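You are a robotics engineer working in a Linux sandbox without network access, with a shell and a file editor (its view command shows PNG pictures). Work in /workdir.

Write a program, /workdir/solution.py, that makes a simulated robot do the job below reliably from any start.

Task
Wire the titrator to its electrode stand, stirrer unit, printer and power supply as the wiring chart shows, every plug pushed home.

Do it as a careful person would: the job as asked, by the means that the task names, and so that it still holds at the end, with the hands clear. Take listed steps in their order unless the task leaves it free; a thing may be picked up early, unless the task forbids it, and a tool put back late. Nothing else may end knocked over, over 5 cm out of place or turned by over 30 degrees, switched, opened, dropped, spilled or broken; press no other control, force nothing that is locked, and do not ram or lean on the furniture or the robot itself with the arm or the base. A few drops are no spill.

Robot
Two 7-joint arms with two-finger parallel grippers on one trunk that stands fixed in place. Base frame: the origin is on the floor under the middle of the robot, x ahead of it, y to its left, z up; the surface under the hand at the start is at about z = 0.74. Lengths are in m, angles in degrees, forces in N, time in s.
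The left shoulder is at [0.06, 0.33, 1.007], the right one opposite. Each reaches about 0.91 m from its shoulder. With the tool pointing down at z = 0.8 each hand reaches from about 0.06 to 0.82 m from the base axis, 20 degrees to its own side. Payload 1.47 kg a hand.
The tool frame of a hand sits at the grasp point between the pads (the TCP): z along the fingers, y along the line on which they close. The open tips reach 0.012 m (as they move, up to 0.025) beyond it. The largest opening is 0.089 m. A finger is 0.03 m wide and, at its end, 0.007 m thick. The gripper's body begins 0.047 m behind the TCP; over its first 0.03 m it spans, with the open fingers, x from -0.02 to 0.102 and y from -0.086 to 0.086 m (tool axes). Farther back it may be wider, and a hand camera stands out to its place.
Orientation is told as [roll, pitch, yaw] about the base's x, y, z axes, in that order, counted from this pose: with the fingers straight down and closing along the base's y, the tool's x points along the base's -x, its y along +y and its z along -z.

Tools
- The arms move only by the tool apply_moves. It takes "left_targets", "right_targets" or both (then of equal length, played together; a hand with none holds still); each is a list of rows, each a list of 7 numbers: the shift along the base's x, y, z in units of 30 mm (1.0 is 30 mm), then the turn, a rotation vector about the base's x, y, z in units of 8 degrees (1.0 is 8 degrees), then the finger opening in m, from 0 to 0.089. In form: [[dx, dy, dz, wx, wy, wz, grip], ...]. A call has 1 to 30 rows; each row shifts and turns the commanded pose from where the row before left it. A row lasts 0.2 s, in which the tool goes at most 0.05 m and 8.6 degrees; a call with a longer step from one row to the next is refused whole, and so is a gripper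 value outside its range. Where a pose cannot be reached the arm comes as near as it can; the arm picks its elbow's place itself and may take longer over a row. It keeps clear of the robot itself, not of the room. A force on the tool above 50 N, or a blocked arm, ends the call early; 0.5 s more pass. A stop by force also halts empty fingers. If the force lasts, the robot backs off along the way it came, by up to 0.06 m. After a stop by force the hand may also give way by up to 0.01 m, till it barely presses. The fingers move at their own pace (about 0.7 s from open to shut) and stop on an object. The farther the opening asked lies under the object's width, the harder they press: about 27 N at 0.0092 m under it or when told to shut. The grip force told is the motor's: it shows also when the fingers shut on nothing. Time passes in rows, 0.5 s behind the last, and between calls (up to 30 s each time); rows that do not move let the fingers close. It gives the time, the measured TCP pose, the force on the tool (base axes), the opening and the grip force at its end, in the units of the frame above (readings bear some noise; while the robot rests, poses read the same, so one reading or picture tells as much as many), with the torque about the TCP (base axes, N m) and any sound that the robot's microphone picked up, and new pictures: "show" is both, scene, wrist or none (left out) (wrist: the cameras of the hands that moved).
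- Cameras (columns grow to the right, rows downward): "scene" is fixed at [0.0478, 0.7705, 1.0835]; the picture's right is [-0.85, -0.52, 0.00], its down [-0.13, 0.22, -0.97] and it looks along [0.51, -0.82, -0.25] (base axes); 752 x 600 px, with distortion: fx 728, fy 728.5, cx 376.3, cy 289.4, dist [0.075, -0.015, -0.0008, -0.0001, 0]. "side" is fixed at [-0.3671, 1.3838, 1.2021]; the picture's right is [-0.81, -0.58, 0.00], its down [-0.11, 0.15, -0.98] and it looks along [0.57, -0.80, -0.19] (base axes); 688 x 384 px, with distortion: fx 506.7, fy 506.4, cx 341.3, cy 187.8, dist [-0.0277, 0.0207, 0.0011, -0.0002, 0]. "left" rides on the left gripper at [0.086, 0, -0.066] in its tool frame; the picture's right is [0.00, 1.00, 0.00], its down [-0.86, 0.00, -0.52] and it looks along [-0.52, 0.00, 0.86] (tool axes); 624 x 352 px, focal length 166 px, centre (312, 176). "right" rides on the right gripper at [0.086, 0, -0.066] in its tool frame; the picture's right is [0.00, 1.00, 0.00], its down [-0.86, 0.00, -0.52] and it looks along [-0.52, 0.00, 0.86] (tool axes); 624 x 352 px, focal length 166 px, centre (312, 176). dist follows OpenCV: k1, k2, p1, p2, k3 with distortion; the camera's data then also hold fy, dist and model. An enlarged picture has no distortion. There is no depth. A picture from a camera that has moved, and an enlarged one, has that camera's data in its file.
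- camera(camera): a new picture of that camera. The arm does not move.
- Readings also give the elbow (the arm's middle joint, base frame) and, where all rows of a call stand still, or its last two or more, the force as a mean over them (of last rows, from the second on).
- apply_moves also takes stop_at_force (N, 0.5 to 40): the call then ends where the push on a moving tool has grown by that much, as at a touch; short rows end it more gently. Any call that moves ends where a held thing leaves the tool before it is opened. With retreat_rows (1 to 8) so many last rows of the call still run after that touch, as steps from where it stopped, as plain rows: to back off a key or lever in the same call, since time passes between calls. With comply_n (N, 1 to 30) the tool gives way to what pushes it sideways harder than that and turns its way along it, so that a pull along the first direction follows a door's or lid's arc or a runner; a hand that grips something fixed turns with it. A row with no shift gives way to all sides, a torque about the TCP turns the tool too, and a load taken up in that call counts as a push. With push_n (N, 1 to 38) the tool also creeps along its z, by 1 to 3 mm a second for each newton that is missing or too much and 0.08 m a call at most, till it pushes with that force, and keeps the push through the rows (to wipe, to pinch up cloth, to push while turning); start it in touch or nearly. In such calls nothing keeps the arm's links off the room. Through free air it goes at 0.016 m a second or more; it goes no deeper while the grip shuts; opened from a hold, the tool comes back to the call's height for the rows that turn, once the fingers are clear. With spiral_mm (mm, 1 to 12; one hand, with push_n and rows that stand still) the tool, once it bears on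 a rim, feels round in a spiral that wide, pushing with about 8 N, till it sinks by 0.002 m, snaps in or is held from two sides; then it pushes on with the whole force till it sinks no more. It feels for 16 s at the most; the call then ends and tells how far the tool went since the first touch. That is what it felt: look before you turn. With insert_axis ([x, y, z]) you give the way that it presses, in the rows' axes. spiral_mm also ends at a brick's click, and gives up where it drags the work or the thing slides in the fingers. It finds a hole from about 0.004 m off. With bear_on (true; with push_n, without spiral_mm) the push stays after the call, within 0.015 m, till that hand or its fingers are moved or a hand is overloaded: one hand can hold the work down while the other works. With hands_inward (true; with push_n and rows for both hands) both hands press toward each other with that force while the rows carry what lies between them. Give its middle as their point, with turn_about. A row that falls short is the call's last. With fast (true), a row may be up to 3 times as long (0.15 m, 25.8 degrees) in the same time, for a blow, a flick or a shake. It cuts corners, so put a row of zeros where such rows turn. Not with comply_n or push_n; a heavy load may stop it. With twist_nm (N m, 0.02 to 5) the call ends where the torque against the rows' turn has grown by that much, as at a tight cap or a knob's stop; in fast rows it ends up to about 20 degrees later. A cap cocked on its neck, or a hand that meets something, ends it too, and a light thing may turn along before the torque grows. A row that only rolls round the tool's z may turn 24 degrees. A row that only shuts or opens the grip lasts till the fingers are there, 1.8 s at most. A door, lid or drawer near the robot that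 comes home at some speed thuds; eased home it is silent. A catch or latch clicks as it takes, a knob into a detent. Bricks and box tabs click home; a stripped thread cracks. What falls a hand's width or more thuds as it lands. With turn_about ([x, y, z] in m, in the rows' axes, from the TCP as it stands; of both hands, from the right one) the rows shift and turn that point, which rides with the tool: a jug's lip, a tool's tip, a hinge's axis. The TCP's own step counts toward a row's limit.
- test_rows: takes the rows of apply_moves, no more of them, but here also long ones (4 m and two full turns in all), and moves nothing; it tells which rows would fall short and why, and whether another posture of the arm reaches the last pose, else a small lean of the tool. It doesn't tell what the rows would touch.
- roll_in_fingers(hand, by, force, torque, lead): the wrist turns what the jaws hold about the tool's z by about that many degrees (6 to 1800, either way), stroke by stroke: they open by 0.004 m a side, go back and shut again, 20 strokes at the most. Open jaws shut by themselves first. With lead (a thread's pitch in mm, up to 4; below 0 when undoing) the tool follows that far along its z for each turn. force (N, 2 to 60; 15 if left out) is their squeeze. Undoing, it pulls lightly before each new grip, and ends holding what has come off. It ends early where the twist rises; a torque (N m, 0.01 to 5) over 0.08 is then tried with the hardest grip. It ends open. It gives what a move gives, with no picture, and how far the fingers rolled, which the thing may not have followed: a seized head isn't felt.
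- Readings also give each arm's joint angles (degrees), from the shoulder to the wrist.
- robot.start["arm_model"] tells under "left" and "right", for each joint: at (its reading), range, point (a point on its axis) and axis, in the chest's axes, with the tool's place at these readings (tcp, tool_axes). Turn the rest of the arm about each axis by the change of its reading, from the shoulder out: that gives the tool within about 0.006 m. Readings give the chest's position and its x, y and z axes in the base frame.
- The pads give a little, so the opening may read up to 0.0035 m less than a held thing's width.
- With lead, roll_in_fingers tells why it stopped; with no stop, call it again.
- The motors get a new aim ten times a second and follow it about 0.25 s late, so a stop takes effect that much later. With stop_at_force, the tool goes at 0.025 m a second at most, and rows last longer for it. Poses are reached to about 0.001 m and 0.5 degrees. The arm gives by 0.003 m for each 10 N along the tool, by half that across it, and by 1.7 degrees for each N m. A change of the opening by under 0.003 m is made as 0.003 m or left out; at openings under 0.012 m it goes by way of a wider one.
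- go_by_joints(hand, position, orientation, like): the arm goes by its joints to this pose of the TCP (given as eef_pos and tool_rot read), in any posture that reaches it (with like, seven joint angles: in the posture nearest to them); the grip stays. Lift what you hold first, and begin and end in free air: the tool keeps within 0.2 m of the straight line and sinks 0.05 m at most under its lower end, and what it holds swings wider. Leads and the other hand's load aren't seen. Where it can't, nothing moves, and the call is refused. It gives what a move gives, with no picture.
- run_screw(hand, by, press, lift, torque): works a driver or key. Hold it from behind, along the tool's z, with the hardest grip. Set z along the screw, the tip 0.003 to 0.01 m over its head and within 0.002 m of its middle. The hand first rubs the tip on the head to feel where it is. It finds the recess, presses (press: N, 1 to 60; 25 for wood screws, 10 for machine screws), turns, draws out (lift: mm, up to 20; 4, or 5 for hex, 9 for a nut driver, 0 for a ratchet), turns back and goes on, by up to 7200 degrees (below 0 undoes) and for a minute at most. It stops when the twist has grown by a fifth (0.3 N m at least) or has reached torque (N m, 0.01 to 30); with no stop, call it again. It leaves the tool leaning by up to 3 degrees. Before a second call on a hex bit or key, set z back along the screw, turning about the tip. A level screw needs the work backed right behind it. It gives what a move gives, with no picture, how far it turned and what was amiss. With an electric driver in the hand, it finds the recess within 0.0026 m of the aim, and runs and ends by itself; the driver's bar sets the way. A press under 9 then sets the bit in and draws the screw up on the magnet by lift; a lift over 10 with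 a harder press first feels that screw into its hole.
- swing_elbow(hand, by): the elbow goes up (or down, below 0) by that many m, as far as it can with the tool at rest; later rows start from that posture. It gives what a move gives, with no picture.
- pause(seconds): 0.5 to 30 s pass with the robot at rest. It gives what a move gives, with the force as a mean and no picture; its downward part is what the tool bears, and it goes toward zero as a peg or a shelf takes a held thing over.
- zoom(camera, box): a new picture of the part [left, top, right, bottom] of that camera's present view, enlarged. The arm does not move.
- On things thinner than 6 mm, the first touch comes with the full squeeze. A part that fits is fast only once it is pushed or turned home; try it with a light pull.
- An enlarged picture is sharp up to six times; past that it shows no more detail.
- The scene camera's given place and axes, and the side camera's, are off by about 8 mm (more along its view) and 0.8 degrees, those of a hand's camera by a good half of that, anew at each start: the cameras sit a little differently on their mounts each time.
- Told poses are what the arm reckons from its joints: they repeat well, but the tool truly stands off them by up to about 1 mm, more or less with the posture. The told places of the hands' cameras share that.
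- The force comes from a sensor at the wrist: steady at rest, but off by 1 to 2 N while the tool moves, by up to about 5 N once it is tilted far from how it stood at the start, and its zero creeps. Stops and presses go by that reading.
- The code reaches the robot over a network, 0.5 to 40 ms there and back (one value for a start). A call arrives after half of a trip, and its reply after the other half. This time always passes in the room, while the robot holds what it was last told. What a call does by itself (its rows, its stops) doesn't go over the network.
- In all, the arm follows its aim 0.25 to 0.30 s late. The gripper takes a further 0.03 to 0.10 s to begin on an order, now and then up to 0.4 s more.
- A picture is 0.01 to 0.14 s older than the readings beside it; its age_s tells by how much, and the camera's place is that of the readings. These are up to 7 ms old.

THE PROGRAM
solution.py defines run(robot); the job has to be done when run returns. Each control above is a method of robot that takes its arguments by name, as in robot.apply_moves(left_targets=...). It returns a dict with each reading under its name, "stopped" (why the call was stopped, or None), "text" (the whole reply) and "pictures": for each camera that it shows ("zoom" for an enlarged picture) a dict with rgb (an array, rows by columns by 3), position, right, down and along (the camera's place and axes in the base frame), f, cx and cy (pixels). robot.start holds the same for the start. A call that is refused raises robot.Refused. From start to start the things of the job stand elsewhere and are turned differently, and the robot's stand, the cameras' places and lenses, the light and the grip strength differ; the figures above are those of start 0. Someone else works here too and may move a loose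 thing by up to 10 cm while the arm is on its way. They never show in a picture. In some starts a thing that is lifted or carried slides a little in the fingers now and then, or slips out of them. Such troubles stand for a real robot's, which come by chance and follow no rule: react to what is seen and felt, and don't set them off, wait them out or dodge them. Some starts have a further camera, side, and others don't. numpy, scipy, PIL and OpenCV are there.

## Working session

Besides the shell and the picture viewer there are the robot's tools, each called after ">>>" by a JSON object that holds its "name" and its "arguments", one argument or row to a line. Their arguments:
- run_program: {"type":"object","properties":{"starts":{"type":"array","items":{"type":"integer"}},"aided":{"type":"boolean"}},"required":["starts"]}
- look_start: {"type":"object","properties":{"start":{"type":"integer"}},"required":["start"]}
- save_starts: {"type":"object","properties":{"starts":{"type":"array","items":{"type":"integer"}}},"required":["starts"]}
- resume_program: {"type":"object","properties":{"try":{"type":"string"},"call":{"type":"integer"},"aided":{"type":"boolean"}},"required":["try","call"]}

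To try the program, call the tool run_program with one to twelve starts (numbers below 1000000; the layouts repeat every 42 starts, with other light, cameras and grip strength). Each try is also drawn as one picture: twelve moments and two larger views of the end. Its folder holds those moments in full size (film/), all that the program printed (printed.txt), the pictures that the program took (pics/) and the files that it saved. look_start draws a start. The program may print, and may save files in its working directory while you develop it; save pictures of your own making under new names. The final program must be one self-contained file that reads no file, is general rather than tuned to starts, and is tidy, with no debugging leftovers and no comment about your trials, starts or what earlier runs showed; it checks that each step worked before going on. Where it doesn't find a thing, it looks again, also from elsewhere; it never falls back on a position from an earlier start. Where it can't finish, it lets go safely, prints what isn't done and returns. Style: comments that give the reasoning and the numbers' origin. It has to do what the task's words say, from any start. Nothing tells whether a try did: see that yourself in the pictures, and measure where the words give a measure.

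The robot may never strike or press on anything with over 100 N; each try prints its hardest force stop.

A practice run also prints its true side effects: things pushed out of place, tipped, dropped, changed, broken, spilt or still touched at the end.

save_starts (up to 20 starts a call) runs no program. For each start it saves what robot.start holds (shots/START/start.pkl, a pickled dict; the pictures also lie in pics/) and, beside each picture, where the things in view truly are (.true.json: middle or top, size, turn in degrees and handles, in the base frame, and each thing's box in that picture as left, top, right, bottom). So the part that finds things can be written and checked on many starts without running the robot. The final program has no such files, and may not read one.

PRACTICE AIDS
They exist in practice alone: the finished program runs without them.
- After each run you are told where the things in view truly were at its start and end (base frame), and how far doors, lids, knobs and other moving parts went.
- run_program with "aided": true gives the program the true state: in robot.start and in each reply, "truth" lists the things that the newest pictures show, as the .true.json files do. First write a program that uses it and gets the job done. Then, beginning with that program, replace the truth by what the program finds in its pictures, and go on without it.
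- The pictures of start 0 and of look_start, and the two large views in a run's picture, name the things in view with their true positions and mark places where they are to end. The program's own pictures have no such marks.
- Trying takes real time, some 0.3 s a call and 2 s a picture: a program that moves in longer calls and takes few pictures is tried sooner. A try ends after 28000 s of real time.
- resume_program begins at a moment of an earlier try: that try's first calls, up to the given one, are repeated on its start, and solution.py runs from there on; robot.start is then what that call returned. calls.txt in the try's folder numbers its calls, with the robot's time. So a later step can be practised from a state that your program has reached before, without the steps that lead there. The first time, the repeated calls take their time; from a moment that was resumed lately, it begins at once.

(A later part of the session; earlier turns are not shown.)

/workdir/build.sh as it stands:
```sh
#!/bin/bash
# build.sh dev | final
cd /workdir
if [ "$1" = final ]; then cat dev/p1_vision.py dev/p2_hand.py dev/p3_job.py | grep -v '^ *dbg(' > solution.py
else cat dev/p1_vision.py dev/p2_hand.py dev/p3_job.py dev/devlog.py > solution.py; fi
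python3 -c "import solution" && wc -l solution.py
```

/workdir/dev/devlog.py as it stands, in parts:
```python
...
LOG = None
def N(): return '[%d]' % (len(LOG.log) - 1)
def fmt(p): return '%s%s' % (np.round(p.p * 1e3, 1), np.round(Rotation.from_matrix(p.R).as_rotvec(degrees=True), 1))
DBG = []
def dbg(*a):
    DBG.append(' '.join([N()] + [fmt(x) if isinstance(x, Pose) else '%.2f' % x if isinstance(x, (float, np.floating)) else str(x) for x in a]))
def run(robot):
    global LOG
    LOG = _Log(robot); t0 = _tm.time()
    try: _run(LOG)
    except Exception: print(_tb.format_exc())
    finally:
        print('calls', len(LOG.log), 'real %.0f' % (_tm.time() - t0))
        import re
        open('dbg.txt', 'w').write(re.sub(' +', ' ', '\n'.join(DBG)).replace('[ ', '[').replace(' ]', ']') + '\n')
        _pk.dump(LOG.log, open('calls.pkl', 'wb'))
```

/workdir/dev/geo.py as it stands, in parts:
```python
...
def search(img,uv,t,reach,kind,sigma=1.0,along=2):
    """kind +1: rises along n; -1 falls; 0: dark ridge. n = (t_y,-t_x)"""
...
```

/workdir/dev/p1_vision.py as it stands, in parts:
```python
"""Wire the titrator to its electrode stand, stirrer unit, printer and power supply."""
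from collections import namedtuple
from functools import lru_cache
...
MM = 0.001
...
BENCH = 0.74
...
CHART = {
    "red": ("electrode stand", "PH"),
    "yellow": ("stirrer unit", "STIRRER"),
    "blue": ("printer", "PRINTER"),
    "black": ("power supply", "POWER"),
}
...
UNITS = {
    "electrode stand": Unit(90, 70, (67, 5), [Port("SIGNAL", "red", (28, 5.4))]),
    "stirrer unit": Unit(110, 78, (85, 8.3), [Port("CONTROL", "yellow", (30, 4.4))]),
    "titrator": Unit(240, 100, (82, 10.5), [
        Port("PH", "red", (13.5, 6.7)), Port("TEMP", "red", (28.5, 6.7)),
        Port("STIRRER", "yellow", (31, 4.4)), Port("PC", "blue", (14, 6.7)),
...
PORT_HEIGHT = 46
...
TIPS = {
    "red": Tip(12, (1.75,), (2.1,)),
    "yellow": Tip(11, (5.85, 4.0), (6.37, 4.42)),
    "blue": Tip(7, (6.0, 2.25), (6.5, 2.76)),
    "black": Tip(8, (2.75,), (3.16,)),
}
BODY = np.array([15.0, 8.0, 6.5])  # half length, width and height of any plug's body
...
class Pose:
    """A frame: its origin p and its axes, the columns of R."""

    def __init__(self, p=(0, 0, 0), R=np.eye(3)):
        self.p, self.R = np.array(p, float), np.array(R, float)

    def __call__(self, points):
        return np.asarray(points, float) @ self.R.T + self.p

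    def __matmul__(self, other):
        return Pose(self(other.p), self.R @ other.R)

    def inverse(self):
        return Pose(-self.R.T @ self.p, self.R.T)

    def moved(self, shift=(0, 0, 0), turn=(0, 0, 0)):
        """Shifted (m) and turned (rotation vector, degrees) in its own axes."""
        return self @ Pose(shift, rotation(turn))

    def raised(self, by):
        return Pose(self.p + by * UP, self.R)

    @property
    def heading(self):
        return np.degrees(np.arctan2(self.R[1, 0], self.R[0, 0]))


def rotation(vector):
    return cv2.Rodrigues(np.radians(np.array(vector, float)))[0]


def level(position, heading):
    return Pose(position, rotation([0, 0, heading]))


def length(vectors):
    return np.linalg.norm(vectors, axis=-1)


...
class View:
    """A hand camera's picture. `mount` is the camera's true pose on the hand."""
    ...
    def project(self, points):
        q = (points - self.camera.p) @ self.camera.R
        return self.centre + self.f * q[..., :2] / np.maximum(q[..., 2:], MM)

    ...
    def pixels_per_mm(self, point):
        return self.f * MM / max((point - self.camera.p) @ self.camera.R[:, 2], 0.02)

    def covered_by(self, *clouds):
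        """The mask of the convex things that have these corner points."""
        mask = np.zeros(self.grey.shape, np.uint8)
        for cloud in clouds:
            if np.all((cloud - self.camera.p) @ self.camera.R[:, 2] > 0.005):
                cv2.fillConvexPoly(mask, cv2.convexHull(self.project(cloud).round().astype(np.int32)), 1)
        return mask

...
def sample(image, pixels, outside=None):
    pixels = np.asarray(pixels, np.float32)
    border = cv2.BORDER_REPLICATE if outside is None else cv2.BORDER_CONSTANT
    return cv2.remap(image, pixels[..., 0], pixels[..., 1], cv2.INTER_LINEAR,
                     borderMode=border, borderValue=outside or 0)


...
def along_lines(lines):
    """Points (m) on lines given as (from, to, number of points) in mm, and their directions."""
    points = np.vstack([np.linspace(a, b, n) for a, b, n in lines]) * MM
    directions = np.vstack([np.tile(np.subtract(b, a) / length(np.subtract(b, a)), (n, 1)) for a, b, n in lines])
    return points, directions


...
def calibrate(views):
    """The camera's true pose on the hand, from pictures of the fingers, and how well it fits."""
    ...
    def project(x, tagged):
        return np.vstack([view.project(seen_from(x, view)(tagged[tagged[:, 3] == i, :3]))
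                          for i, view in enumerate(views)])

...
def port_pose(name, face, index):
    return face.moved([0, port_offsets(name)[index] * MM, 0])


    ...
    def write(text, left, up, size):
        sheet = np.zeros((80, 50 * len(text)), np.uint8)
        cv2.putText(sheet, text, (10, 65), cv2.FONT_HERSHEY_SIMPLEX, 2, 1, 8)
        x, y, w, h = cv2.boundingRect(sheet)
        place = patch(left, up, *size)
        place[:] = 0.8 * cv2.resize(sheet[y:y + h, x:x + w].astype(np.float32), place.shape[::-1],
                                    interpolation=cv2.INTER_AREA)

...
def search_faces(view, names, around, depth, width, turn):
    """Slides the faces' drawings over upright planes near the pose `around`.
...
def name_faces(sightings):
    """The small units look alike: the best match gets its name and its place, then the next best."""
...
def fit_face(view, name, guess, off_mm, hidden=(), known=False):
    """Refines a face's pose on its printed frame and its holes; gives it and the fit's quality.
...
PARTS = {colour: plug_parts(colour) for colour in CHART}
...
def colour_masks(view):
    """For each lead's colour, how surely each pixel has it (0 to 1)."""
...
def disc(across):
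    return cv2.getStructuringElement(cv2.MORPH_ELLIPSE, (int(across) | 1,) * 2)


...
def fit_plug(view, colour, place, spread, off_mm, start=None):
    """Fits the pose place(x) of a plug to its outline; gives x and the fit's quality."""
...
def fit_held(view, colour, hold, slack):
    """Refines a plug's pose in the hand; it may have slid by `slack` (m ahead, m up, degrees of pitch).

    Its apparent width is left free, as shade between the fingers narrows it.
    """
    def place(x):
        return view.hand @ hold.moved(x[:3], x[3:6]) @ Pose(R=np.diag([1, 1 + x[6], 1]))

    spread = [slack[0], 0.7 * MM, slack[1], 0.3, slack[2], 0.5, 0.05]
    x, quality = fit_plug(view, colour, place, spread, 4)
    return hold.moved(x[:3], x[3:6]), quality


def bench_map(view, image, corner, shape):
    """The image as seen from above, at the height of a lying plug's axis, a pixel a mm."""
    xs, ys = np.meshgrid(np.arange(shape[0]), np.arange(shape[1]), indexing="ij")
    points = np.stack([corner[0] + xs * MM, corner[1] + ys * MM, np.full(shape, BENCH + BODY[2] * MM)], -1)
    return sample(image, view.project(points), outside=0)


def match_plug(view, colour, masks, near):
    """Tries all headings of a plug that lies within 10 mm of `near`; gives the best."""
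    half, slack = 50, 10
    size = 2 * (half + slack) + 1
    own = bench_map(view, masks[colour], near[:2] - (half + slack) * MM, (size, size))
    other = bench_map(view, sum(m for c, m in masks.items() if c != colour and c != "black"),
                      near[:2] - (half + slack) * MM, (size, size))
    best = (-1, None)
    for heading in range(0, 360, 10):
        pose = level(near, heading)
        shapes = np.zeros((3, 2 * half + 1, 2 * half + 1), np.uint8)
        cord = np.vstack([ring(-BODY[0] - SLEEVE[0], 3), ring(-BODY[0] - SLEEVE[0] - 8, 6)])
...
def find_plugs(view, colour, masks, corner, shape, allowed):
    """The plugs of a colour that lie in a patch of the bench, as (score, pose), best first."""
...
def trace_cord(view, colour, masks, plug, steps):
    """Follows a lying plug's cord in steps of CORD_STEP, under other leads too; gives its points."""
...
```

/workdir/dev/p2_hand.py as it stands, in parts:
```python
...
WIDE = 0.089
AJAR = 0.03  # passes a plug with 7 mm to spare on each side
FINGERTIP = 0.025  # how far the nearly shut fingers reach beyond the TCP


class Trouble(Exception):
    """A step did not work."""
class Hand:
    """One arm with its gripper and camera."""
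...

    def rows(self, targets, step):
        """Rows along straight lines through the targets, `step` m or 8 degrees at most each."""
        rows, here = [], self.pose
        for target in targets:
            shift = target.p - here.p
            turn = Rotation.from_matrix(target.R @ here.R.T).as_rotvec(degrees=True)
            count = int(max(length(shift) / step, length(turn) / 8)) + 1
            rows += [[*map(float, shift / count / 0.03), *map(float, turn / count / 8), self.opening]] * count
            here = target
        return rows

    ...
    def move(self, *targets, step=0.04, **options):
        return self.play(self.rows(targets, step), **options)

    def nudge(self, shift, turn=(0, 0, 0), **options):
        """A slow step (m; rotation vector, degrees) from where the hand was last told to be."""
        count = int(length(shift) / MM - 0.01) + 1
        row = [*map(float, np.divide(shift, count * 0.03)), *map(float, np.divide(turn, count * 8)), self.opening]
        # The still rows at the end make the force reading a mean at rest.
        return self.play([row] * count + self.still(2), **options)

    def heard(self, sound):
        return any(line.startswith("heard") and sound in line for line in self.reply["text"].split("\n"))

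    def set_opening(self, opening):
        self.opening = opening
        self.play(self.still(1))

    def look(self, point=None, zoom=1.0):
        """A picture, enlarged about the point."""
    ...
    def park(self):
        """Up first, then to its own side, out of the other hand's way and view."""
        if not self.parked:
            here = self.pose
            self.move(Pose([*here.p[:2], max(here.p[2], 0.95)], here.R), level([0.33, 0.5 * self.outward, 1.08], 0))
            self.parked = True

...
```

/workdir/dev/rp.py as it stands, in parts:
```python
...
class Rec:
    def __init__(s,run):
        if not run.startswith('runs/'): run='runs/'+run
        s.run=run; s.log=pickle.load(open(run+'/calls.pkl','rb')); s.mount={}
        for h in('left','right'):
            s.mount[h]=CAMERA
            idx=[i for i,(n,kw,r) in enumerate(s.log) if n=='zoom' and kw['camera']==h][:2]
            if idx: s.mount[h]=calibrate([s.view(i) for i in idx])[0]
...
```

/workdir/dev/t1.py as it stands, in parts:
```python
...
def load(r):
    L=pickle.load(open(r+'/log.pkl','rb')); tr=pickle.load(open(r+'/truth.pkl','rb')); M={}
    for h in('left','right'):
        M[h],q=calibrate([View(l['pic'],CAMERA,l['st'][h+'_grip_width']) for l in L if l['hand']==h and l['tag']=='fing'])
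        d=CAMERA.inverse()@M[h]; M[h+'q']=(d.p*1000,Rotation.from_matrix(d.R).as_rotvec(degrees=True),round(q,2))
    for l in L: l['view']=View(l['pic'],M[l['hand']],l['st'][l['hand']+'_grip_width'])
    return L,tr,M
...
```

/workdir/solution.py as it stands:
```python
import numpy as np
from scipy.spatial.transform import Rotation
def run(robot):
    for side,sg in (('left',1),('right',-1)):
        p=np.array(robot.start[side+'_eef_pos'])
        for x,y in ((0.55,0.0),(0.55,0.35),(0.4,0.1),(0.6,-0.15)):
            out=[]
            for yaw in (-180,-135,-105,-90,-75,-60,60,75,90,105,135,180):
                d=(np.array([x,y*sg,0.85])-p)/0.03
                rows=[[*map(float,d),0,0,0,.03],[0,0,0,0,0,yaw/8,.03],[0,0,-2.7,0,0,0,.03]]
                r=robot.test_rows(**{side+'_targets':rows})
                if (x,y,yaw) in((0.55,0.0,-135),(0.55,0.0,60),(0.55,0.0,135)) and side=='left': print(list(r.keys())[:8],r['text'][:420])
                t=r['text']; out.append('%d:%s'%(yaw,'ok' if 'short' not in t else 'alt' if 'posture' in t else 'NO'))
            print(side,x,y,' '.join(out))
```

```bash
cd /workdir && python3 - <<'E'
s=open('dev/p1_vision.py').read()
s=s.replace('''    spread = [slack[0], 0.7 * MM, slack[1], 0.3, slack[2], 0.5, 0.05]
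    x, quality = fit_plug(view, colour, place, spread, 4)
    return hold.moved(x[:3], x[3:6]), quality
''','''    spread = [slack[0], 0.7 * MM, slack[1], 0.3, slack[2], 0.5, 0.05]
    x, quality = fit_plug(view, colour, place, spread, 4)
    if quality < 0.6:  # it may have slid farther than the edges were looked for
        fits = [fit_plug(view, colour, place, np.multiply(spread, [2, 1, 1, 1, 2, 1, 1]), 4, [ahead, *[0] * 6])
                for ahead in (-0.012, -0.006, 0.006, 0.012)]
        x, quality = max([(x, quality), *fits], key=lambda fit: fit[1])
    return hold.moved(x[:3], x[3:6]), quality


def fit_lying(view, colour, guess, off_mm):
    """Refines the pose of a plug that lies flat on the bench; gives it and the fit's quality."""
    x, quality = fit_plug(view, colour, lambda x: guess.moved(x[:3], [0, 0, x[3]]), [0.005, 0.005, 0.3 * MM, 8], off_mm)
    return level(guess([x[0], x[1], 0]), guess.heading + x[3]), quality


def fit_seated(view, colour, seat):
    """How far a plug stands out of its seat (m), and the fit's quality."""
    spread = [0.02, 0.7 * MM, 0.5 * MM, 1, 1, 1]
    fits = [fit_plug(view, colour, lambda x: seat.moved(x[:3], x[3:]), spread, 2.5, [-out, 0, 0, 0, 0, 0])
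            for out in (0, 0.004, 0.008, 0.012)]
    x, quality = max(fits, key=lambda fit: fit[1])
    return -x[0], quality
''')
s+='''

def clutter_round(view, colour, masks, plug):
    """What else lies round a plug that is seen from above: a point in its frame for each square mm."""
    xs, ys = np.meshgrid(np.arange(-90, 70), np.arange(-60, 61), indexing="ij")
    points = np.stack([xs, ys, np.ones(xs.shape)], -1) * MM
    pixels = view.project(plug(points))
    # The plug and its own cord don't count, nor the dark shadow within 3 mm of them.
    own = view.covered_by(*map(plug, PARTS[colour]))
    scale = view.pixels_per_mm(plug.p)
    cord = view.project(trace_cord(view, colour, masks, plug, 8))
    cv2.polylines(own, [cord.round().astype(np.int32)], False, 1, int(4 * scale))
    own = cv2.dilate(own, disc(6 * scale))
    others = sum(mask * (1 - own) if other in (colour, "black") else mask for other, mask in masks.items())
    flat = (sample(others, pixels, outside=0) > 0.5).astype(np.uint8)
    return points[cv2.morphologyEx(flat, cv2.MORPH_OPEN, disc(3)) > 0]
'''
open('dev/p1_vision.py','w').write(s)

s=open('dev/p2_hand.py').read()
s=s.replace('''    def nudge(self''','''    def reaches(self, *targets):
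        rows = self.rows(targets, step=1, swing=60)
        return "would fall short" not in self.robot.test_rows(**{self.side + "_targets": rows})["text"]

    def nudge(self''')
s=s.replace('''    def rows(self, targets, step):
        """Rows along straight lines through the targets, `step` m or 8 degrees at most each."""''','''    def rows(self, targets, step, swing=8):
        """Rows along straight lines through the targets, `step` m or `swing` degrees at most each."""''')
s=s.replace('length(turn) / 8)) + 1','length(turn) / swing)) + 1')
s=s.replace('''    def heard(self''','''    def is_at(self, target, within):
        return length(self.pose.p - target.p) < within

    def heard(self''')
open('dev/p2_hand.py','w').write(s)
E
cat > dev/p3_job.py <<'E'


# ---------------------------------------------------------------- the order of the work

Socket = namedtuple("Socket", "colour unit index")
SOCKETS = [Socket(colour, name, index) for colour, (unit, port) in CHART.items()
           for name, index in ((unit, 0), ("titrator", [p.name for p in UNITS["titrator"].ports].index(port)))]
CORD = 0.43  # a cord's length

# A plug on the bench: its pose, and the points of its cord as far as that could be followed.
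Loose = namedtuple("Loose", "pose cord")


def partner(socket):
    return next(other for other in SOCKETS if other.colour == socket.colour and other != socket)


def cord_between(first, second):
    """About how the stiff cord runs, seen from above: the curve of its length that leaves both plugs straight."""
    t = np.linspace(0, 1, 40)[:, None]
    weights = np.hstack([(1 - t) ** 3, 3 * t * (1 - t) ** 2, 3 * t ** 2 * (1 - t), t ** 3])
    for handle in np.arange(0.04, 0.4, 0.01):
        curve = weights @ np.array([first([-0.025, 0, 0]), first([-handle, 0, 0]),
                                    second([-handle, 0, 0]), second([-0.025, 0, 0])])[:, :2]
        if length(np.diff(curve, axis=0)).sum() > CORD:
            break
    return curve


def best_order(loose, seats):
    """The order for the loose plugs in which moved cords get least in the way of plugs still to be taken.

    For each socket, `loose` gives its plug on the bench and `seats` that plug's pose when it is home.
    """
    @lru_cache(maxsize=None)
    def covers(socket, partner_lies, target):
        other = partner(socket)
        # Only a cord's first half is foreseeable from this end; it hangs highest there, too.
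        curve = cord_between(seats[socket], loose[other].pose if partner_lies else seats[other])[:20]
        return np.max(np.exp(-(length(curve - loose[target].pose.p[:2]) / 0.03) ** 2) * np.linspace(1, 0.5, 20))

    @lru_cache(maxsize=None)
    def disturbs(socket, other):
        if other.colour == socket.colour:
            # Carried past its partner, a plug lays the cord across that one and twists it.
            outward = np.sign(seats[socket].p[1] - seats[other].p[1])
            return 2 * np.clip((0.05 - outward * (seats[socket].p - loose[other].pose.p)[1]) / 0.05, 0, 1.5)
        # A plug that lies in the loop of another lead is swept along by it.
        loop = loose[socket].cord[:, :2].astype(np.float32)
        return 1.5 * (cv2.pointPolygonTest(loop, tuple(loose[other].pose.p[:2]), False) > 0)

    def risk(socket, left):
        return (sum(covers(moved, partner(moved) in left, socket) for moved in loose if moved not in left)
                + sum(covers(moved, False, socket) for moved in SOCKETS
                      if moved not in loose and partner(moved) in loose and partner(moved) not in left)
                + sum(disturbs(socket, other) for other in left - {socket}))

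    @lru_cache(maxsize=None)
    def cheapest(left):
        options = [(risk(socket, left) + cheapest(left - {socket})[0], [socket] + cheapest(left - {socket})[1])
                   for socket in sorted(left)]
        return min(options, default=(0.0, []))

    dbg("plan", cheapest(frozenset(loose))[0], *[s.colour[:3] + ">" + s.unit[:3] for s in cheapest(frozenset(loose))[1]])
    return cheapest(frozenset(loose))[1]


# ---------------------------------------------------------------- getting at a plug

# The hand on a plug, in the plug's frame. The fingers' front edges stay 7 mm
# behind the plug's shoulder, and their ends 2 mm over the bench.
GRIP = Pose([-0.008, 0, 0.0205])
OVER_CORDS = 0.0025  # this much higher, the fingers clear a cord that lies flat
OVER_PLUGS = 0.0125  # and this much, a plug

# Where the fingers come down, from their place on the plug, and how far open. They
# then slide into place, and so push aside any cord that lies across the plug.
Entry = namedtuple("Entry", "ahead left opening")
ENTRIES = [Entry(ahead * MM, left * MM, opening) for opening in (AJAR, NARROW)
           for ahead, left in ((0, 0), (-12, 0), (-24, 0), (-36, 0), (-48, 0), (12, 0), (24, 0), (36, 0),
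                               (0, 32), (0, -32))]


def clutter_under(clutter, entry):
    """Square mm of clutter under and between the fingers (30 by 7 mm), with 3 mm to spare."""
    away = np.abs(clutter - GRIP.p - [entry.ahead, entry.left, 0])
    return np.sum((away[:, 0] < 0.018) & (away[:, 1] < entry.opening / 2 + 0.01))


def entry_cost(clutter, entry):
    """A cord right across the fingers' way counts about 200; the simpler of two free ways wins."""
    return clutter_under(clutter, entry) + 500 * abs(entry.ahead) + 1500 * abs(entry.left) + 8 * (entry.opening < AJAR)


# ---------------------------------------------------------------- the job

STIFFNESS = 2500  # N/m: what it takes to bend the arm, as measured in pushing
PUSH_LIMIT = 38  # N: plugs take up to 30, and rub in their ports
TUG_LIMIT = 5  # N: a seated plug comes out at 8
CARRY_HEIGHT = 0.11  # takes a plug and the fingers over the top of every housing


class Job:
    def __init__(self, robot):
        self.left, self.right = self.hands = Hand(robot, "left"), Hand(robot, "right")
        self.faces = {}  # where each unit's face was last seen
        self.loose = {}  # for each empty socket, where its plug was last seen
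        self.done = set()
        self.failures = Counter()
        self.entries_tried = Counter()
        self.mistaken = []  # places that looked like a plug only from afar

    def port(self, socket):
        """A port's pose, level: where a plug's shoulder ends up."""
        pose = port_pose(socket.unit, self.faces[socket.unit], socket.index)
        return level(pose.p, pose.heading)

    def seat(self, socket):
        return self.port(socket).moved([-BODY[0] * MM, 0, 0])

    def hands_for(self, socket):
        """Both hands; first the one on the side of the titrator where this lead's unit stands."""
        on_left = self.faces[CHART[socket.colour][0]].p[1] > self.faces["titrator"].p[1]
        return self.hands if on_left else self.hands[::-1]

    def take_turn(self, hand):
        (self.right if hand is self.left else self.left).park()

    def room_before(self, point):
        """How far a point lies in front of the unit that is nearest to it sideways, and that unit."""
        local = {name: face.inverse()(point) for name, face in self.faces.items()}
        nearest = min(local, key=lambda name: abs(local[name][1]) - UNITS[name].width * MM / 2)
        return -local[nearest][0], UNITS[nearest]

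    def clear_of_units(self, pose):
        """Whether the fingers and the gripper's body have room at that pose."""
        outline = along_lines([((16, -24, -24), (16, 24, -24), 3), ((-16, -24, -24), (-16, 24, -24), 3),
                               ((20, -78, 47), (20, 78, 47), 9), ((-20, -78, 47), (-20, 78, 47), 2),
                               ((-102, -35, 47), (-102, 35, 47), 3)])[0]
        for point in pose(outline):
            room, unit = self.room_before(point)
            if room < 0.004 and point[2] < BENCH + (unit.height + 3) * MM:
                return False
        return True

    # ------------------------------------------------------------ looking round

    def survey(self):
        """Calibrates the hands' cameras and finds the units."""
        sightings = []
        for attempt, (x, y, z) in enumerate(((0.38, 0.17, 0.92), (0.33, 0.3, 0.94), (0.43, 0.1, 0.95))):
            for hand in self.hands:
                self.take_turn(hand)
                if attempt == 0:
                    hand.calibrate()
                hand.opening = WIDE
                hand.move(level([x, y * hand.outward, z], 0).moved(turn=[0, -35, 0]))
                for aside in (0, 0.3):
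                    spot = level([x + 0.19, (y + aside) * hand.outward, BENCH + PORT_HEIGHT * MM], 0)
                    sightings += search_faces(hand.look(spot.p, 2), list(UNITS), spot, 0.16, 0.25, 21)
            named = name_faces(sightings)
            self.faces = {name: sighting.pose for name, sighting in named.items()}
            dbg("survey", *[x for n, s in named.items() for x in (n[:3], s.score, s.pose)])
            if len(named) == len(UNITS):
                return
        raise Trouble("not found: " + ", ".join(set(UNITS) - set(self.faces)))

    def plugs_in(self, view, colour, masks, middle, reach):
        """The plugs of a colour that lie within `reach` of a point, as (score, pose), best first."""
        def on_open_bench(point):
            # Nearer to a unit is its shadow; the bench's front edge is 0.28 m away.
            return 0.012 < self.room_before(point)[0] and self.faces["titrator"].p[0] - point[0] < 0.27

        size = int(2 * reach / MM)
        return find_plugs(view, colour, masks, middle[:2] - reach, (size, size), on_open_bench)

    def look_for_plugs(self, shift):
        """Each hand looks down on its half of the bench, for the plugs of the empty sockets."""
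        middle = self.faces["titrator"].p
        found = {colour: [] for colour in CHART}
        for hand in sorted(self.hands, key=lambda hand: hand.parked):
            hand.opening = AJAR
            hand.move(level([middle[0] - 0.13 + shift[0], middle[1] + (0.2 + shift[1]) * hand.outward, 1.0], 0))
            # The upper part of the picture, short of the fingers, shows the bench from the front edge to the units.
            view = hand.look(hand.pose([-0.12, 0, -0.26]), 1.7)
            masks = colour_masks(view)
            for colour in CHART:
                for score, pose in self.plugs_in(view, colour, masks, view.hand.p, 0.4):
                    # Of two pictures of a plug, the one that sees it more from above counts.
                    score -= 0.2 * max(abs(pose.p[1] - view.camera.p[1]) - 0.2, 0) / 0.15
                    score -= 0.15 * sum(c == colour and length(pose.p - p) < 0.015 for c, p in self.mistaken)
                    found[colour].append((score, Loose(pose, trace_cord(view, colour, masks, pose, 45))))
        before, self.loose = self.loose, {}
        for colour, candidates in found.items():
            plugs = []
            for score, plug in sorted(candidates, key=lambda candidate: -candidate[0]):
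                if score > 0.45 and all(length(plug.pose.p - other.pose.p) > 0.02 for other in plugs):
                    plugs.append(plug)
            dbg("  plugs", colour, *[x for s, p in sorted(candidates, key=lambda c: -c[0])[:4] if s > 0.4 for x in (s, p.pose, len(p.cord))])
            empty = sorted((s for s in SOCKETS if s.colour == colour and s not in self.done),
                           key=lambda s: self.port(s).p[1])
            plugs = plugs[:len(empty)]
            if len(plugs) == 1:
                empty.sort(key=lambda s: length((before[s].pose if s in before else self.port(s)).p - plugs[0].pose.p))
            # The left plug goes to the left socket: crossed over, the stiff cord stands up in a loop.
            leftward = rotation([0, 0, 90]) @ sum((plug.pose.R[:, 0] for plug in plugs), np.array([0.5, 0, 0]))
            self.loose.update(zip(empty, sorted(plugs, key=lambda plug: plug.pose.p @ leftward)))

    def find_face(self, hand, socket, side, move):
        """Moves above and before a port, a little to one side, and finds its unit anew; gives the view."""
        name = socket.unit
        for aside in (0.055 * side, -0.055 * side):
            move(self.port(socket).moved([-0.08, aside, 0.09], [0, -30, 0]))
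            face = self.faces[name]
            # The second, wider search is for a unit that someone has moved.
            for zoom, names, reach, turn in ((2.2 if name == "titrator" else 3, [name], 0.03, 12),
                                             (1.4, list(UNITS), 0.12, 30)):
                view = hand.look(face.p, zoom)
                sighting = name_faces(search_faces(view, names, face, reach, reach, turn)).get(name)
                if sighting:
                    pose, quality = fit_face(view, name, sighting.pose, 2.5)
                    dbg("  face", name, sighting.score, "fit", face.inverse() @ pose, quality)
                    if quality > 0.55:
                        self.faces[name] = pose
                        return view
        raise Trouble(f"the {name} is not to be seen")

    # ------------------------------------------------------------ taking a plug

    def choose_grip(self, socket):
        """A hand, and its pose on the plug, that has room there and that the wrist can turn to."""
        plug = self.loose[socket].pose
        for lean, turn in ((0, 0), (0, 180), (15, 0), (15, 180)):
            # Leaning away from the units, about the fingers' ends, takes the gripper's body 20 mm back.
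            leaning = Pose(R=plug.R.T @ rotation([0, -lean, 0]) @ plug.R).raised(0.004 * lean / 15)
            grip = leaning @ GRIP.moved(turn=[0, 0, turn])
            if not self.clear_of_units(plug @ grip):
                continue
            for hand in self.hands_for(socket):
                pose = plug @ grip
                # The wrists turn a good half turn outward, but only some 55 degrees inward.
                if pose.heading * hand.outward > -80:
                    self.take_turn(hand)
                    if hand.reaches(pose.raised(0.15), pose, pose.moved(turn=[0, 0, -5 * hand.outward])):
                        return hand, grip
        raise Trouble(f"the {socket.colour} plug is out of reach")

    def look_down_on(self, hand, socket):
        """From straight above, where nothing is displaced by its height: the plug and the clutter round it."""
        colour, plug = socket.colour, self.loose[socket].pose
        hand.opening = AJAR
        hand.move(level([plug.p[0] - hand.mount.p[0], plug.p[1], 1.0], 0))
        view = hand.look(plug.p, 3)
        masks = colour_masks(view)
        for score, guess in self.plugs_in(view, colour, masks, plug.p, 0.04):
            if length(guess.p - plug.p) < 0.02:
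                seen, quality = fit_lying(view, colour, guess, 2.5)
                dbg("  above", score, plug.inverse() @ seen, quality)
                if score > 0.45 and quality > 0.3 and abs((plug.inverse() @ seen).heading) < 45:
                    return seen, clutter_round(view, colour, masks, seen)
        self.mistaken.append((colour, plug.p))
        raise Trouble(f"the {colour} plug is not where it was seen")

    def hover_over(self, hand, colour, plug, grip):
        """From close by, with the fingers just over any hanging cord: the plug's exact pose."""
        hand.move((plug @ grip).raised(0.15))
        hand.move((plug @ grip).raised(0.05), step=0.02)
        view = hand.look(plug.p, 3.3)
        seen, quality = fit_lying(view, colour, plug, 5)
        dbg("  hover", plug.inverse() @ seen, quality)
        if quality > 0.5:
            return seen
        # It may lie tilted or half hidden, and still be there.
        for score, guess in self.plugs_in(view, colour, colour_masks(view), plug.p, 0.04):
            if score > 0.45 and length(guess.p - plug.p) < 0.012:
                return Pose(guess.p, plug.R)
        raise Trouble(f"the {colour} plug has moved")

    def grasp(self, hand, socket, grip):
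        """Takes a socket's plug off the bench; gives its pose in the hand."""
        colour = socket.colour
        plug, clutter = self.look_down_on(hand, socket)
        plug = self.hover_over(hand, colour, plug, grip)
        entry = min((e for e in ENTRIES if self.clear_of_units(plug.moved([e.ahead, e.left, 0]) @ grip)),
                    key=lambda e: entry_cost(clutter, e) + 70 * self.entries_tried[socket, e[:2]], default=ENTRIES[0])
        self.entries_tried[socket, entry[:2]] += 1
        cluttered = clutter_under(clutter, ENTRIES[0]) > 10
        dbg("  entry", np.array(entry) * 1e3, clutter_under(clutter, entry), "direct", clutter_under(clutter, ENTRIES[0]))
        final = (plug @ grip).raised(OVER_CORDS * cluttered)
        beside = Pose(final.p + plug.R @ [entry.ahead, entry.left, 0], final.R)
        hand.opening = entry.opening
        hand.move(beside.raised(0.05))
        sweep = OVER_PLUGS - OVER_CORDS * cluttered if entry.left else 0
        hand.move(beside.raised(sweep), final.raised(sweep), final, step=0.005, stop_at_force=6)
        dbg("  down", final.inverse() @ hand.pose, bool(hand.reply["stopped"]))
        if not hand.is_at(final, 0.004):
            raise Trouble(f"the fingers met something beside the {colour} plug")
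        hand.set_opening(0)
        if not hand.holding:
            raise Trouble(f"the fingers missed the {colour} plug")
        hold = hand.pose.inverse() @ plug
        hold = Pose(hold.p * [1, 0, 1], grip.R.T)
        hold, quality = fit_held(hand.look(hand.pose(hold([0.005, 0, 0])), 4), colour, hold, (4 * MM, 0.7 * MM, 2))
        dbg("  held", hand.width * 1e3, hand.reply[hand.side + "_gripper_force"], hold, quality)
        if entry.ahead < 0 or np.sum(length(clutter - [0.015, 0, 0]) < 0.016) > 10:
            # Backward along the bench first: that takes the plug's nose out from under the cord.
            self.carry(hand, Pose(hand.pose.p + plug.R @ [-0.04, 0, 0.004], hand.pose.R))
        return hold

    def carry(self, hand, *targets):
        """Moves with a plug in the hand, and stops if its cord catches or it meets something."""
        for target in targets:
            # A cord that slips off the fingers ends a call, too, with the plug still held.
            while not hand.move(target, step=0.012, stop_at_force=TUG_LIMIT) and hand.holding:
                if "left the tool" not in hand.reply["stopped"]:
                    raise Trouble("the plug or its cord caught on something")
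            if not hand.holding:
                raise Trouble("the plug slipped out of the fingers")

    def lay_down(self, hand, socket, hold):
        """Lays the held plug on the open bench, pointing at the units as far as the wrist turns."""
        here = hand.pose(hold.p)
        goal = self.port(socket)([-0.12, 0, 0])
        spots = [np.array([x, here[1] + y, BENCH + BODY[2] * MM])
                 for x in goal[0] + np.array([-0.02, 0, 0.02]) for y in np.arange(-0.04, 0.041, 0.02)]
        others = [plug.pose.p for other, plug in self.loose.items() if other != socket]
        spot = max(spots, key=lambda p: min([0.05, *(length(p - q) for q in others)]) - 0.1 * length((p - goal)[:2]))
        backward = abs(hold.heading) > 90
        pose = level(spot, -25 * hand.outward * backward) @ hold.inverse()
        if hand.pose.p[2] < pose.p[2] + 0.03:
            hand.move(hand.pose.raised(0.03), step=0.012, stop_at_force=TUG_LIMIT)
        hand.move(Pose([*pose.p[:2], hand.pose.p[2]], pose.R), step=0.012, stop_at_force=TUG_LIMIT)
        hand.move(Pose([*hand.pose.p[:2], pose.p[2]], hand.pose.R), step=0.008, stop_at_force=TUG_LIMIT)

    # ------------------------------------------------------------ plugging in

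    def aim(self, socket, hold, depth):
        """The hand's pose with the plug's tip that deep in its port (before it, if below 0)."""
        reach = (BODY[0] + TIPS[socket.colour].length) * MM
        return self.port(socket).moved([depth - reach, 0, 0]) @ hold.inverse()

    def tip(self, hand, socket, hold):
        """Where the tip's end is, in the port's frame."""
        reach = (BODY[0] + TIPS[socket.colour].length) * MM
        return (self.port(socket).inverse() @ hand.pose @ hold)([reach, 0, 0])

    def line_up(self, hand, socket, hold):
        """Sees plug and port in one picture, so that the camera's errors cancel; gives the new hold."""
        colour, name = socket.colour, socket.unit
        self.carry(hand, self.aim(socket, hold, -0.025).raised(0.02), self.aim(socket, hold, -0.014))
        view = hand.look(self.port(socket)([-0.014, 0, 0]), 3.5)
        hold, held = fit_held(view, colour, hold, (2 * MM, 2 * MM, 3))
        hidden = [(view.hand @ hold)(part) for part in PARTS[colour]]
        face, seen = fit_face(view, name, self.faces[name], 3.5, hidden, known=True)
        dbg("  lineup hold", hold, held, "face", self.faces[name].inverse() @ face, seen)
        # The shoulder has to stand 3 mm out of the fingers, and half the body be between them.
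        if held < 0.45 or not 0.004 < hold.p[0] < 0.016:
            raise Trouble(f"the {colour} plug has slid in the fingers")
        if seen > 0.4:
            self.faces[name] = face
        return hold, seen > 0.4

    def push_home(self, hand, socket, hold):
        """Pushes the plug into its port; tells whether it snapped in."""
        for _ in range(3):
            hand.move(self.aim(socket, hold, -0.004), step=0.004, stop_at_force=TUG_LIMIT)
            if length(self.tip(hand, socket, hold)[1:]) < 0.5 * MM:
                break
        axes, zero, upright = self.port(socket).R, hand.force, self.aim(socket, hold, 0)
        tip = TIPS[socket.colour].length * MM

        def step(ahead):
            # The bent arm strays and tilts, so each step also yields sideways and rights the hand.
            across = np.clip(0.6 * ((hand.force - zero) @ axes)[1:] / STIFFNESS, -1.5 * MM, 1.5 * MM)
            turn = Rotation.from_matrix(upright.R @ hand.pose.R.T).as_rotvec(degrees=True)
            hand.nudge(axes @ [ahead, *across], np.clip(0.7 * turn, -1, 1))
            dbg("    push", self.tip(hand, socket, hold) * 1e3, (hand.force - zero) @ axes, "SNAP" * hand.heard("snap"))
            return -(hand.force - zero) @ axes[:, 0]

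        hand.nudge(axes @ [0.004 + tip, 0, 0], stop_at_force=2.5)
        dbg("  touch", self.tip(hand, socket, hold) * 1e3, (hand.force - zero) @ axes)
        push, rise = 0, 0
        # A light unit slides first, till the rail behind the units holds it.
        while not hand.heard("snap") and hand.holding and push < PUSH_LIMIT and self.tip(hand, socket, hold)[0] < 0.16:
            rise = step(0.004 if rise < 1.5 and push < 25 else 0.002) - push
            push += rise
        snapped = hand.heard("snap")
        if push > 2:
            step(-push / STIFFNESS)
        # Home, the tip reckons 2.5 mm deeper than it is long.
        slid = self.tip(hand, socket, hold)[0] - (tip + 0.0025 if snapped else 0)
        dbg("  pushed", snapped, push, "slid", slid * 1e3)
        self.faces[socket.unit] = self.faces[socket.unit].moved([max(slid, 0), 0, 0])
        return snapped

    def plug_in(self, hand, socket, hold):
        other = partner(socket)
        # To the side where its cord trails, the plug and the fingers hide the least of the face.
        side = np.sign((self.loose[other].pose if other in self.loose else self.port(other)).p[1]
                       - self.port(socket).p[1])
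        for _ in range(3):
            self.find_face(hand, socket, side, lambda pose: self.carry(hand, pose))
            hold, seen = self.line_up(hand, socket, hold)
            if seen and self.push_home(hand, socket, hold):
                self.done.add(socket)
                return
            if not hand.holding:
                raise Trouble("the plug slipped out of the fingers")
            hand.move(Pose(hand.pose.p - 0.03 * self.port(socket).R[:, 0], hand.pose.R), step=0.004)
            self.carry(hand, hand.pose.raised(0.03))
        raise Trouble(f"the {socket.colour} plug does not go home")

    def let_go(self, hand):
        if hand.opening < NARROW:
            hand.set_opening(NARROW)
        hand.move(hand.pose.raised(0.05), step=0.012, stop_at_force=TUG_LIMIT)
        hand.move(Pose([*hand.pose.p[:2], max(hand.pose.p[2], 0.92)], hand.pose.R))

    def connect(self, socket):
        """Takes a loose plug and plugs it in, or at least lays it where it can be taken properly."""
        hand, grip = self.choose_grip(socket)
        dbg("CONNECT", hand.side, socket, self.loose[socket].pose, grip)
        hold = grip.inverse()
        try:
            hold = self.grasp(hand, socket, grip)
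            # The body is 16 mm wide: any other width means that it lies rolled, or that a cord is pinched too.
            if not 0.0153 < hand.width < 0.0168:
                raise Trouble(f"the {socket.colour} plug is not squarely in the fingers")
            if np.trace(grip.R) < 2.99 or not hand.reaches(hand.pose.raised(CARRY_HEIGHT), self.aim(socket, hold, 0.03)):
                raise Trouble(f"the {socket.colour} plug has to be taken anew")
            self.carry(hand, hand.pose.raised(CARRY_HEIGHT))
            self.plug_in(hand, socket, hold)
        finally:
            if hand.holding and socket not in self.done:
                self.lay_down(hand, socket, hold)
            self.let_go(hand)

    # ------------------------------------------------------------ checking

    def inspect(self, socket):
        """Looks whether a socket's plug is home; if it stands part way out, pushes it home."""
        hand = self.hands_for(socket)[0]
        self.take_turn(hand)
        self.done.discard(socket)
        for side in (1, -1):
            hand.opening = WIDE
            view = self.find_face(hand, socket, side * 0.5, hand.move)
            out, quality = fit_seated(view, socket.colour, self.seat(socket))
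            dbg("  inspect", socket, out * 1e3, quality)
            if quality > 0.5:
                break
        if quality > 0.5 and out < 0.002:
            self.done.add(socket)

    def work(self):
        self.survey()
        shifts = itertools.cycle([(-0.03, 0.12), (0.04, -0.06), (-0.06, 0.04)])
        shift = (0, 0)
        for _ in range(20):
            self.look_for_plugs(shift)
            shift, socket = (0, 0), None
            try:
                if self.loose:
                    # A plug that keeps failing waits: the other leads may be what is in its way.
                    order = best_order(self.loose, {s: self.seat(s) for s in SOCKETS})
                    socket = min(order, key=lambda s: self.failures[s] // 3)
                    self.connect(socket)
                if not self.loose or len(self.done) == len(SOCKETS):
                    for socket in sorted(SOCKETS, key=lambda s: (s.colour in ("blue", "black"), self.port(s).p[1])):
                        self.inspect(socket)
                    if len(self.done) == len(SOCKETS):
                        return
                    shift = next(shifts)
            except Trouble as trouble:
                dbg("TROUBLE", trouble)
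                self.failures[socket] += 1


def run(robot):
    job = Job(robot)
    try:
        job.work()
    except Trouble as trouble:
        print("Stopped:", trouble)
    for hand in job.hands:
        hand.park()
    for socket in SOCKETS:
        if socket not in job.done:
            print(f"Not done: the {socket.colour} lead is not plugged into the {socket.unit}.")
E
python3 - <<'E'
s=open('/workdir/dev/p1_vision.py').read()
s=s.replace('from collections import namedtuple','import itertools\nfrom collections import Counter, namedtuple')
open('/workdir/dev/p1_vision.py','w').write(s)
s=open('/workdir/dev/p2_hand.py').read()
s=s.replace('''FINGERTIP = 0.025  # how far the nearly shut fingers reach beyond the TCP
''','''NARROW = 0.023  # and with 3.5 mm: for tight places
''')
s=s.replace('''    @property
    def force(self):''','''    @property
    def holding(self):
        """Whether the fingers are shut on a plug (13 mm at its thinnest), not on a cord or nothing."""
        return self.opening == 0 and self.width > 0.011

    @property
    def force(self):''')
open('/workdir/dev/p2_hand.py','w').write(s)
s=open('/workdir/dev/devlog.py').read()
s=s.replace("print('calls', len(LOG.log), 'real %.0f' % (_tm.time() - t0))","DBG.append('calls %d real %.0f' % (len(LOG.log), _tm.time() - t0))")
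s=s.replace("def fmt(p): return '%s%s' % (np.round(p.p * 1e3, 1), np.round(Rotation.from_matrix(p.R).as_rotvec(degrees=True), 1))","def fmt(p): return '[%.1f %.1f %.1f|%.1f %.1f %.1f]' % (*(p.p * 1e3), *Rotation.from_matrix(p.R).as_rotvec(degrees=True))")
s=s.replace("else str(x) for x in a","else x.colour[:3] + '>' + x.unit[:3] if isinstance(x, Socket) else str(x) for x in a")
open('/workdir/dev/devlog.py','w').write(s)
E
./build.sh dev && cat > dev/t17.py <<'E'
# offline smoke test of the planning on recorded map views
import sys; sys.path.insert(0,'.'); sys.path.insert(0,'dev')
import solution as S, rp, numpy as np, re, time
class L: log=[0]
S.LOG=L
for run in ('009_start0','009_start9','009_start10','009_start14'):
    R=rp.Rec(run); T=open(R.run+'/dbg.txt').read()
    class Rb: start=R.log[0][2]
    J=S.Job(Rb)
    line=re.search(r'survey (.*)',T)[1]
    for k,p,r in re.findall(r'(\w+) [\d.]+ \[(.*?)\]\[(.*?)\]',line):
        J.faces[[n for n in S.UNITS if n.startswith(k)][0]]=S.level(np.array(p.split(),float)*1e-3,float(r.split()[2]))
    idx=[int(i) for i in re.findall(r'\[(\d+)\] plugs (?:blue|red)',T)[:2]]
    for h,i in zip((J.right,J.left),idx):
        h.move=lambda *a,**k:0; h.look=lambda *a,i=i:S.View(R.log[i][2]['pictures']['zoom'],S.Pose(R.mount[R.log[i][1]['camera']].p,R.mount[R.log[i][1]['camera']].R),.03)
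    t=time.time(); J.look_for_plugs((0,0)); S.best_order(J.loose,{s:J.seat(s) for s in S.SOCKETS})
    print(run,time.time()-t,[J.clear_of_units(p.pose@S.GRIP) for p in J.loose.values()]); print('\n'.join(S.DBG).replace('746.5|0.0 0.0 ','')); S.DBG.clear()
E
python3 dev/t17.py
```

```text
1356 solution.py
009_start0 0.989560604095459 [True, True, True, True, True, True, True, False]
[0]   plugs red 0.87 [537.4 -2.5 10.0] 29 0.86 [534.5 69.2 20.0] 46 0.86 [538.5 5.2 10.0] 46 0.79 [534.4 61.5 10.0] 10
[0]   plugs yellow 0.87 [558.5 330.2 -30.0] 46 0.84 [586.5 378.2 -30.0] 46
[0]   plugs blue 0.87 [565.4 -237.5 0.0] 46 0.84 [566.4 -293.5 0.0] 46
[0]   plugs black 0.87 [620.5 -0.8 -30.0] 46 0.82 [589.4 -60.5 -20.0] 46 0.81 [590.5 -51.8 -30.0] 46 0.81 [619.4 -11.5 -30.0] 46
[0] plan 1.25 red>ele red>tit bla>pow bla>tit blu>tit blu>pri yel>tit yel>sti
009_start9 1.085387945175171 [True, True, True, True, True, True, True, True]
[0]   plugs red 0.82 [455.5 138.8 20.0] 28 0.82 [454.4 142.3 20.0] 46 0.78 [435.4 194.3 20.0] 46 0.74 [438.5 190.8 10.0] 8
[0]   plugs yellow 0.78 [445.4 353.3 30.0] 46 0.72 [473.4 306.3 30.0] 46
[0]   plugs blue 0.77 [450.5 -209.2 -30.0] 46 0.75 [480.5 -162.2 -30.0] 46
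[0]   plugs black 0.81 [474.5 -34.2 10.0] 46 0.79 [477.5 -87.2 10.0] 46 0.59 [472.4 -28.7 10.0] 16 0.51 [474.4 -83.7 0.0] 2
[0] plan 0.73 red>ele red>tit blu>tit bla>pow blu>pri bla>tit yel>tit yel>sti
009_start10 1.0363163948059082 [True, True, True, True, True, True, True, True]
[0]   plugs red 0.86 [445.1 154.6 -10.0] 46 0.80 [454.1 206.6 -10.0] 46 0.78 [446.4 150.8 -10.0] 19 0.65 [456.4 202.8 -10.0] 5
[0]   plugs yellow 0.84 [399.1 357.6 0.0] 46 0.82 [384.1 296.6 0.0] 46
[0]   plugs blue 0.84 [387.4 -198.2 0.0] 46 0.81 [385.4 -142.2 0.0] 46
[0]   plugs black 0.86 [428.4 -51.2 -10.0] 46 0.86 [435.1 8.6 -10.0] 30 0.85 [436.4 3.8 -10.0] 46 0.78 [428.1 -46.4 -10.0] 13
[0] plan 0.27 bla>pow bla>tit yel>tit yel>sti red>ele red>tit blu>tit blu>pri
009_start14 1.2224829196929932 [True, True, True, True, True, True, True, True]
[0]   plugs red 0.88 [572.4 -22.5 -20.0] 28 0.87 [590.6 33.0 -20.0] 46 0.87 [573.6 -20.0 -20.0] 46 0.85 [588.4 30.5 -20.0] 13
[0]   plugs yellow 0.86 [558.6 224.0 -30.0] 46 0.84 [584.6 273.0 -30.0] 46
[0]   plugs blue 0.85 [541.4 -255.5 -10.0] 46 0.84 [554.4 -201.5 -10.0] 46
[0]   plugs black 0.77 [592.4 -84.5 30.0] 46 0.71 [614.4 -136.5 20.0] 46 0.64 [594.6 -81.0 20.0] 16 0.63 [615.6 -132.0 20.0] 7
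[0] plan 0.06 bla>pow red>ele red>tit bla>tit blu>tit blu>pri yel>tit yel>sti
```

```bash
cd /workdir && sed -i 's/((20, -78, 47), (20, 78, 47), 9), ((-20, -78, 47), (-20, 78, 47), 2)/((20, -66, 47), (20, 66, 47), 9), ((-20, -66, 47), (-20, 66, 47), 2)/; s/fit_lying(view, colour, plug, 5)/fit_lying(view, colour, plug, 7)/' dev/p3_job.py && ./build.sh dev && cat > dev/ev.py <<'E'
"""summary of a batch: python3 dev/ev.py 011"""
import sys,glob,re,pickle,numpy as np
TOT={'red':54,'yellow':53,'blue':49,'black':50}
PORT={'red':('electrode stand',0),'yellow':('stirrer unit',2),'blue':('printer',4),'black':('power supply',5)}
for run in sorted(glob.glob('runs/%s_start*'%sys.argv[1]),key=lambda r:int(r.split('start')[1])):
    try: T=open(run+'/dbg.txt').read()
    except OSError: print(run,'no dbg'); continue
    log=pickle.load(open(run+'/calls.pkl','rb')); res={}
    for n,kw,r in log:
        tr=r.get('truth') if isinstance(r,dict) else None
        if not tr: continue
        for c,(u,k) in PORT.items():
            for name,off in((u,0),('titrator',(2.5-k)*36.7)):
                U=[t for t in tr if t['name']==name]; P=[t for t in tr if t['name']==c+' plug']
                if U and P:
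                    a=np.radians(U[0]['yaw']+90); R=np.array([[np.cos(a),np.sin(a)],[-np.sin(a),np.cos(a)]])
                    d=min((R@(np.array(p['centre'][:2])-U[0]['centre'][:2])*1e3+[70+TOT[c]/2-(TOT[c]-42),-off] for p in P),key=np.linalg.norm)
                    if np.linalg.norm(d)<30: res[c,name]=d[0]
    print(run[5:],'connects',T.count('CONNECT'),T.strip().split('\n')[-1],'home',' '.join('%.0f'%v for v in res.values()),'|',open(run+'/printed.txt').read().strip().replace('\n',' / ')[-400:])
    ent=re.findall(r'\[(\d+)\] entry \[(.*?)\] (\d+) direct (\d+)',T)
    e=['%s:%s(%s/%s)'%(i,x.replace('.','').replace(' ',','),a,b) for i,x,a,b in ent if int(b)>10]
    if e: print('    entries',' '.join(e))
    for l in T.split('\n'):
        if 'TROUBLE' in l or 'pushed False' in l: print('   ',l[:110])
E
```

```text
1356 solution.py
```

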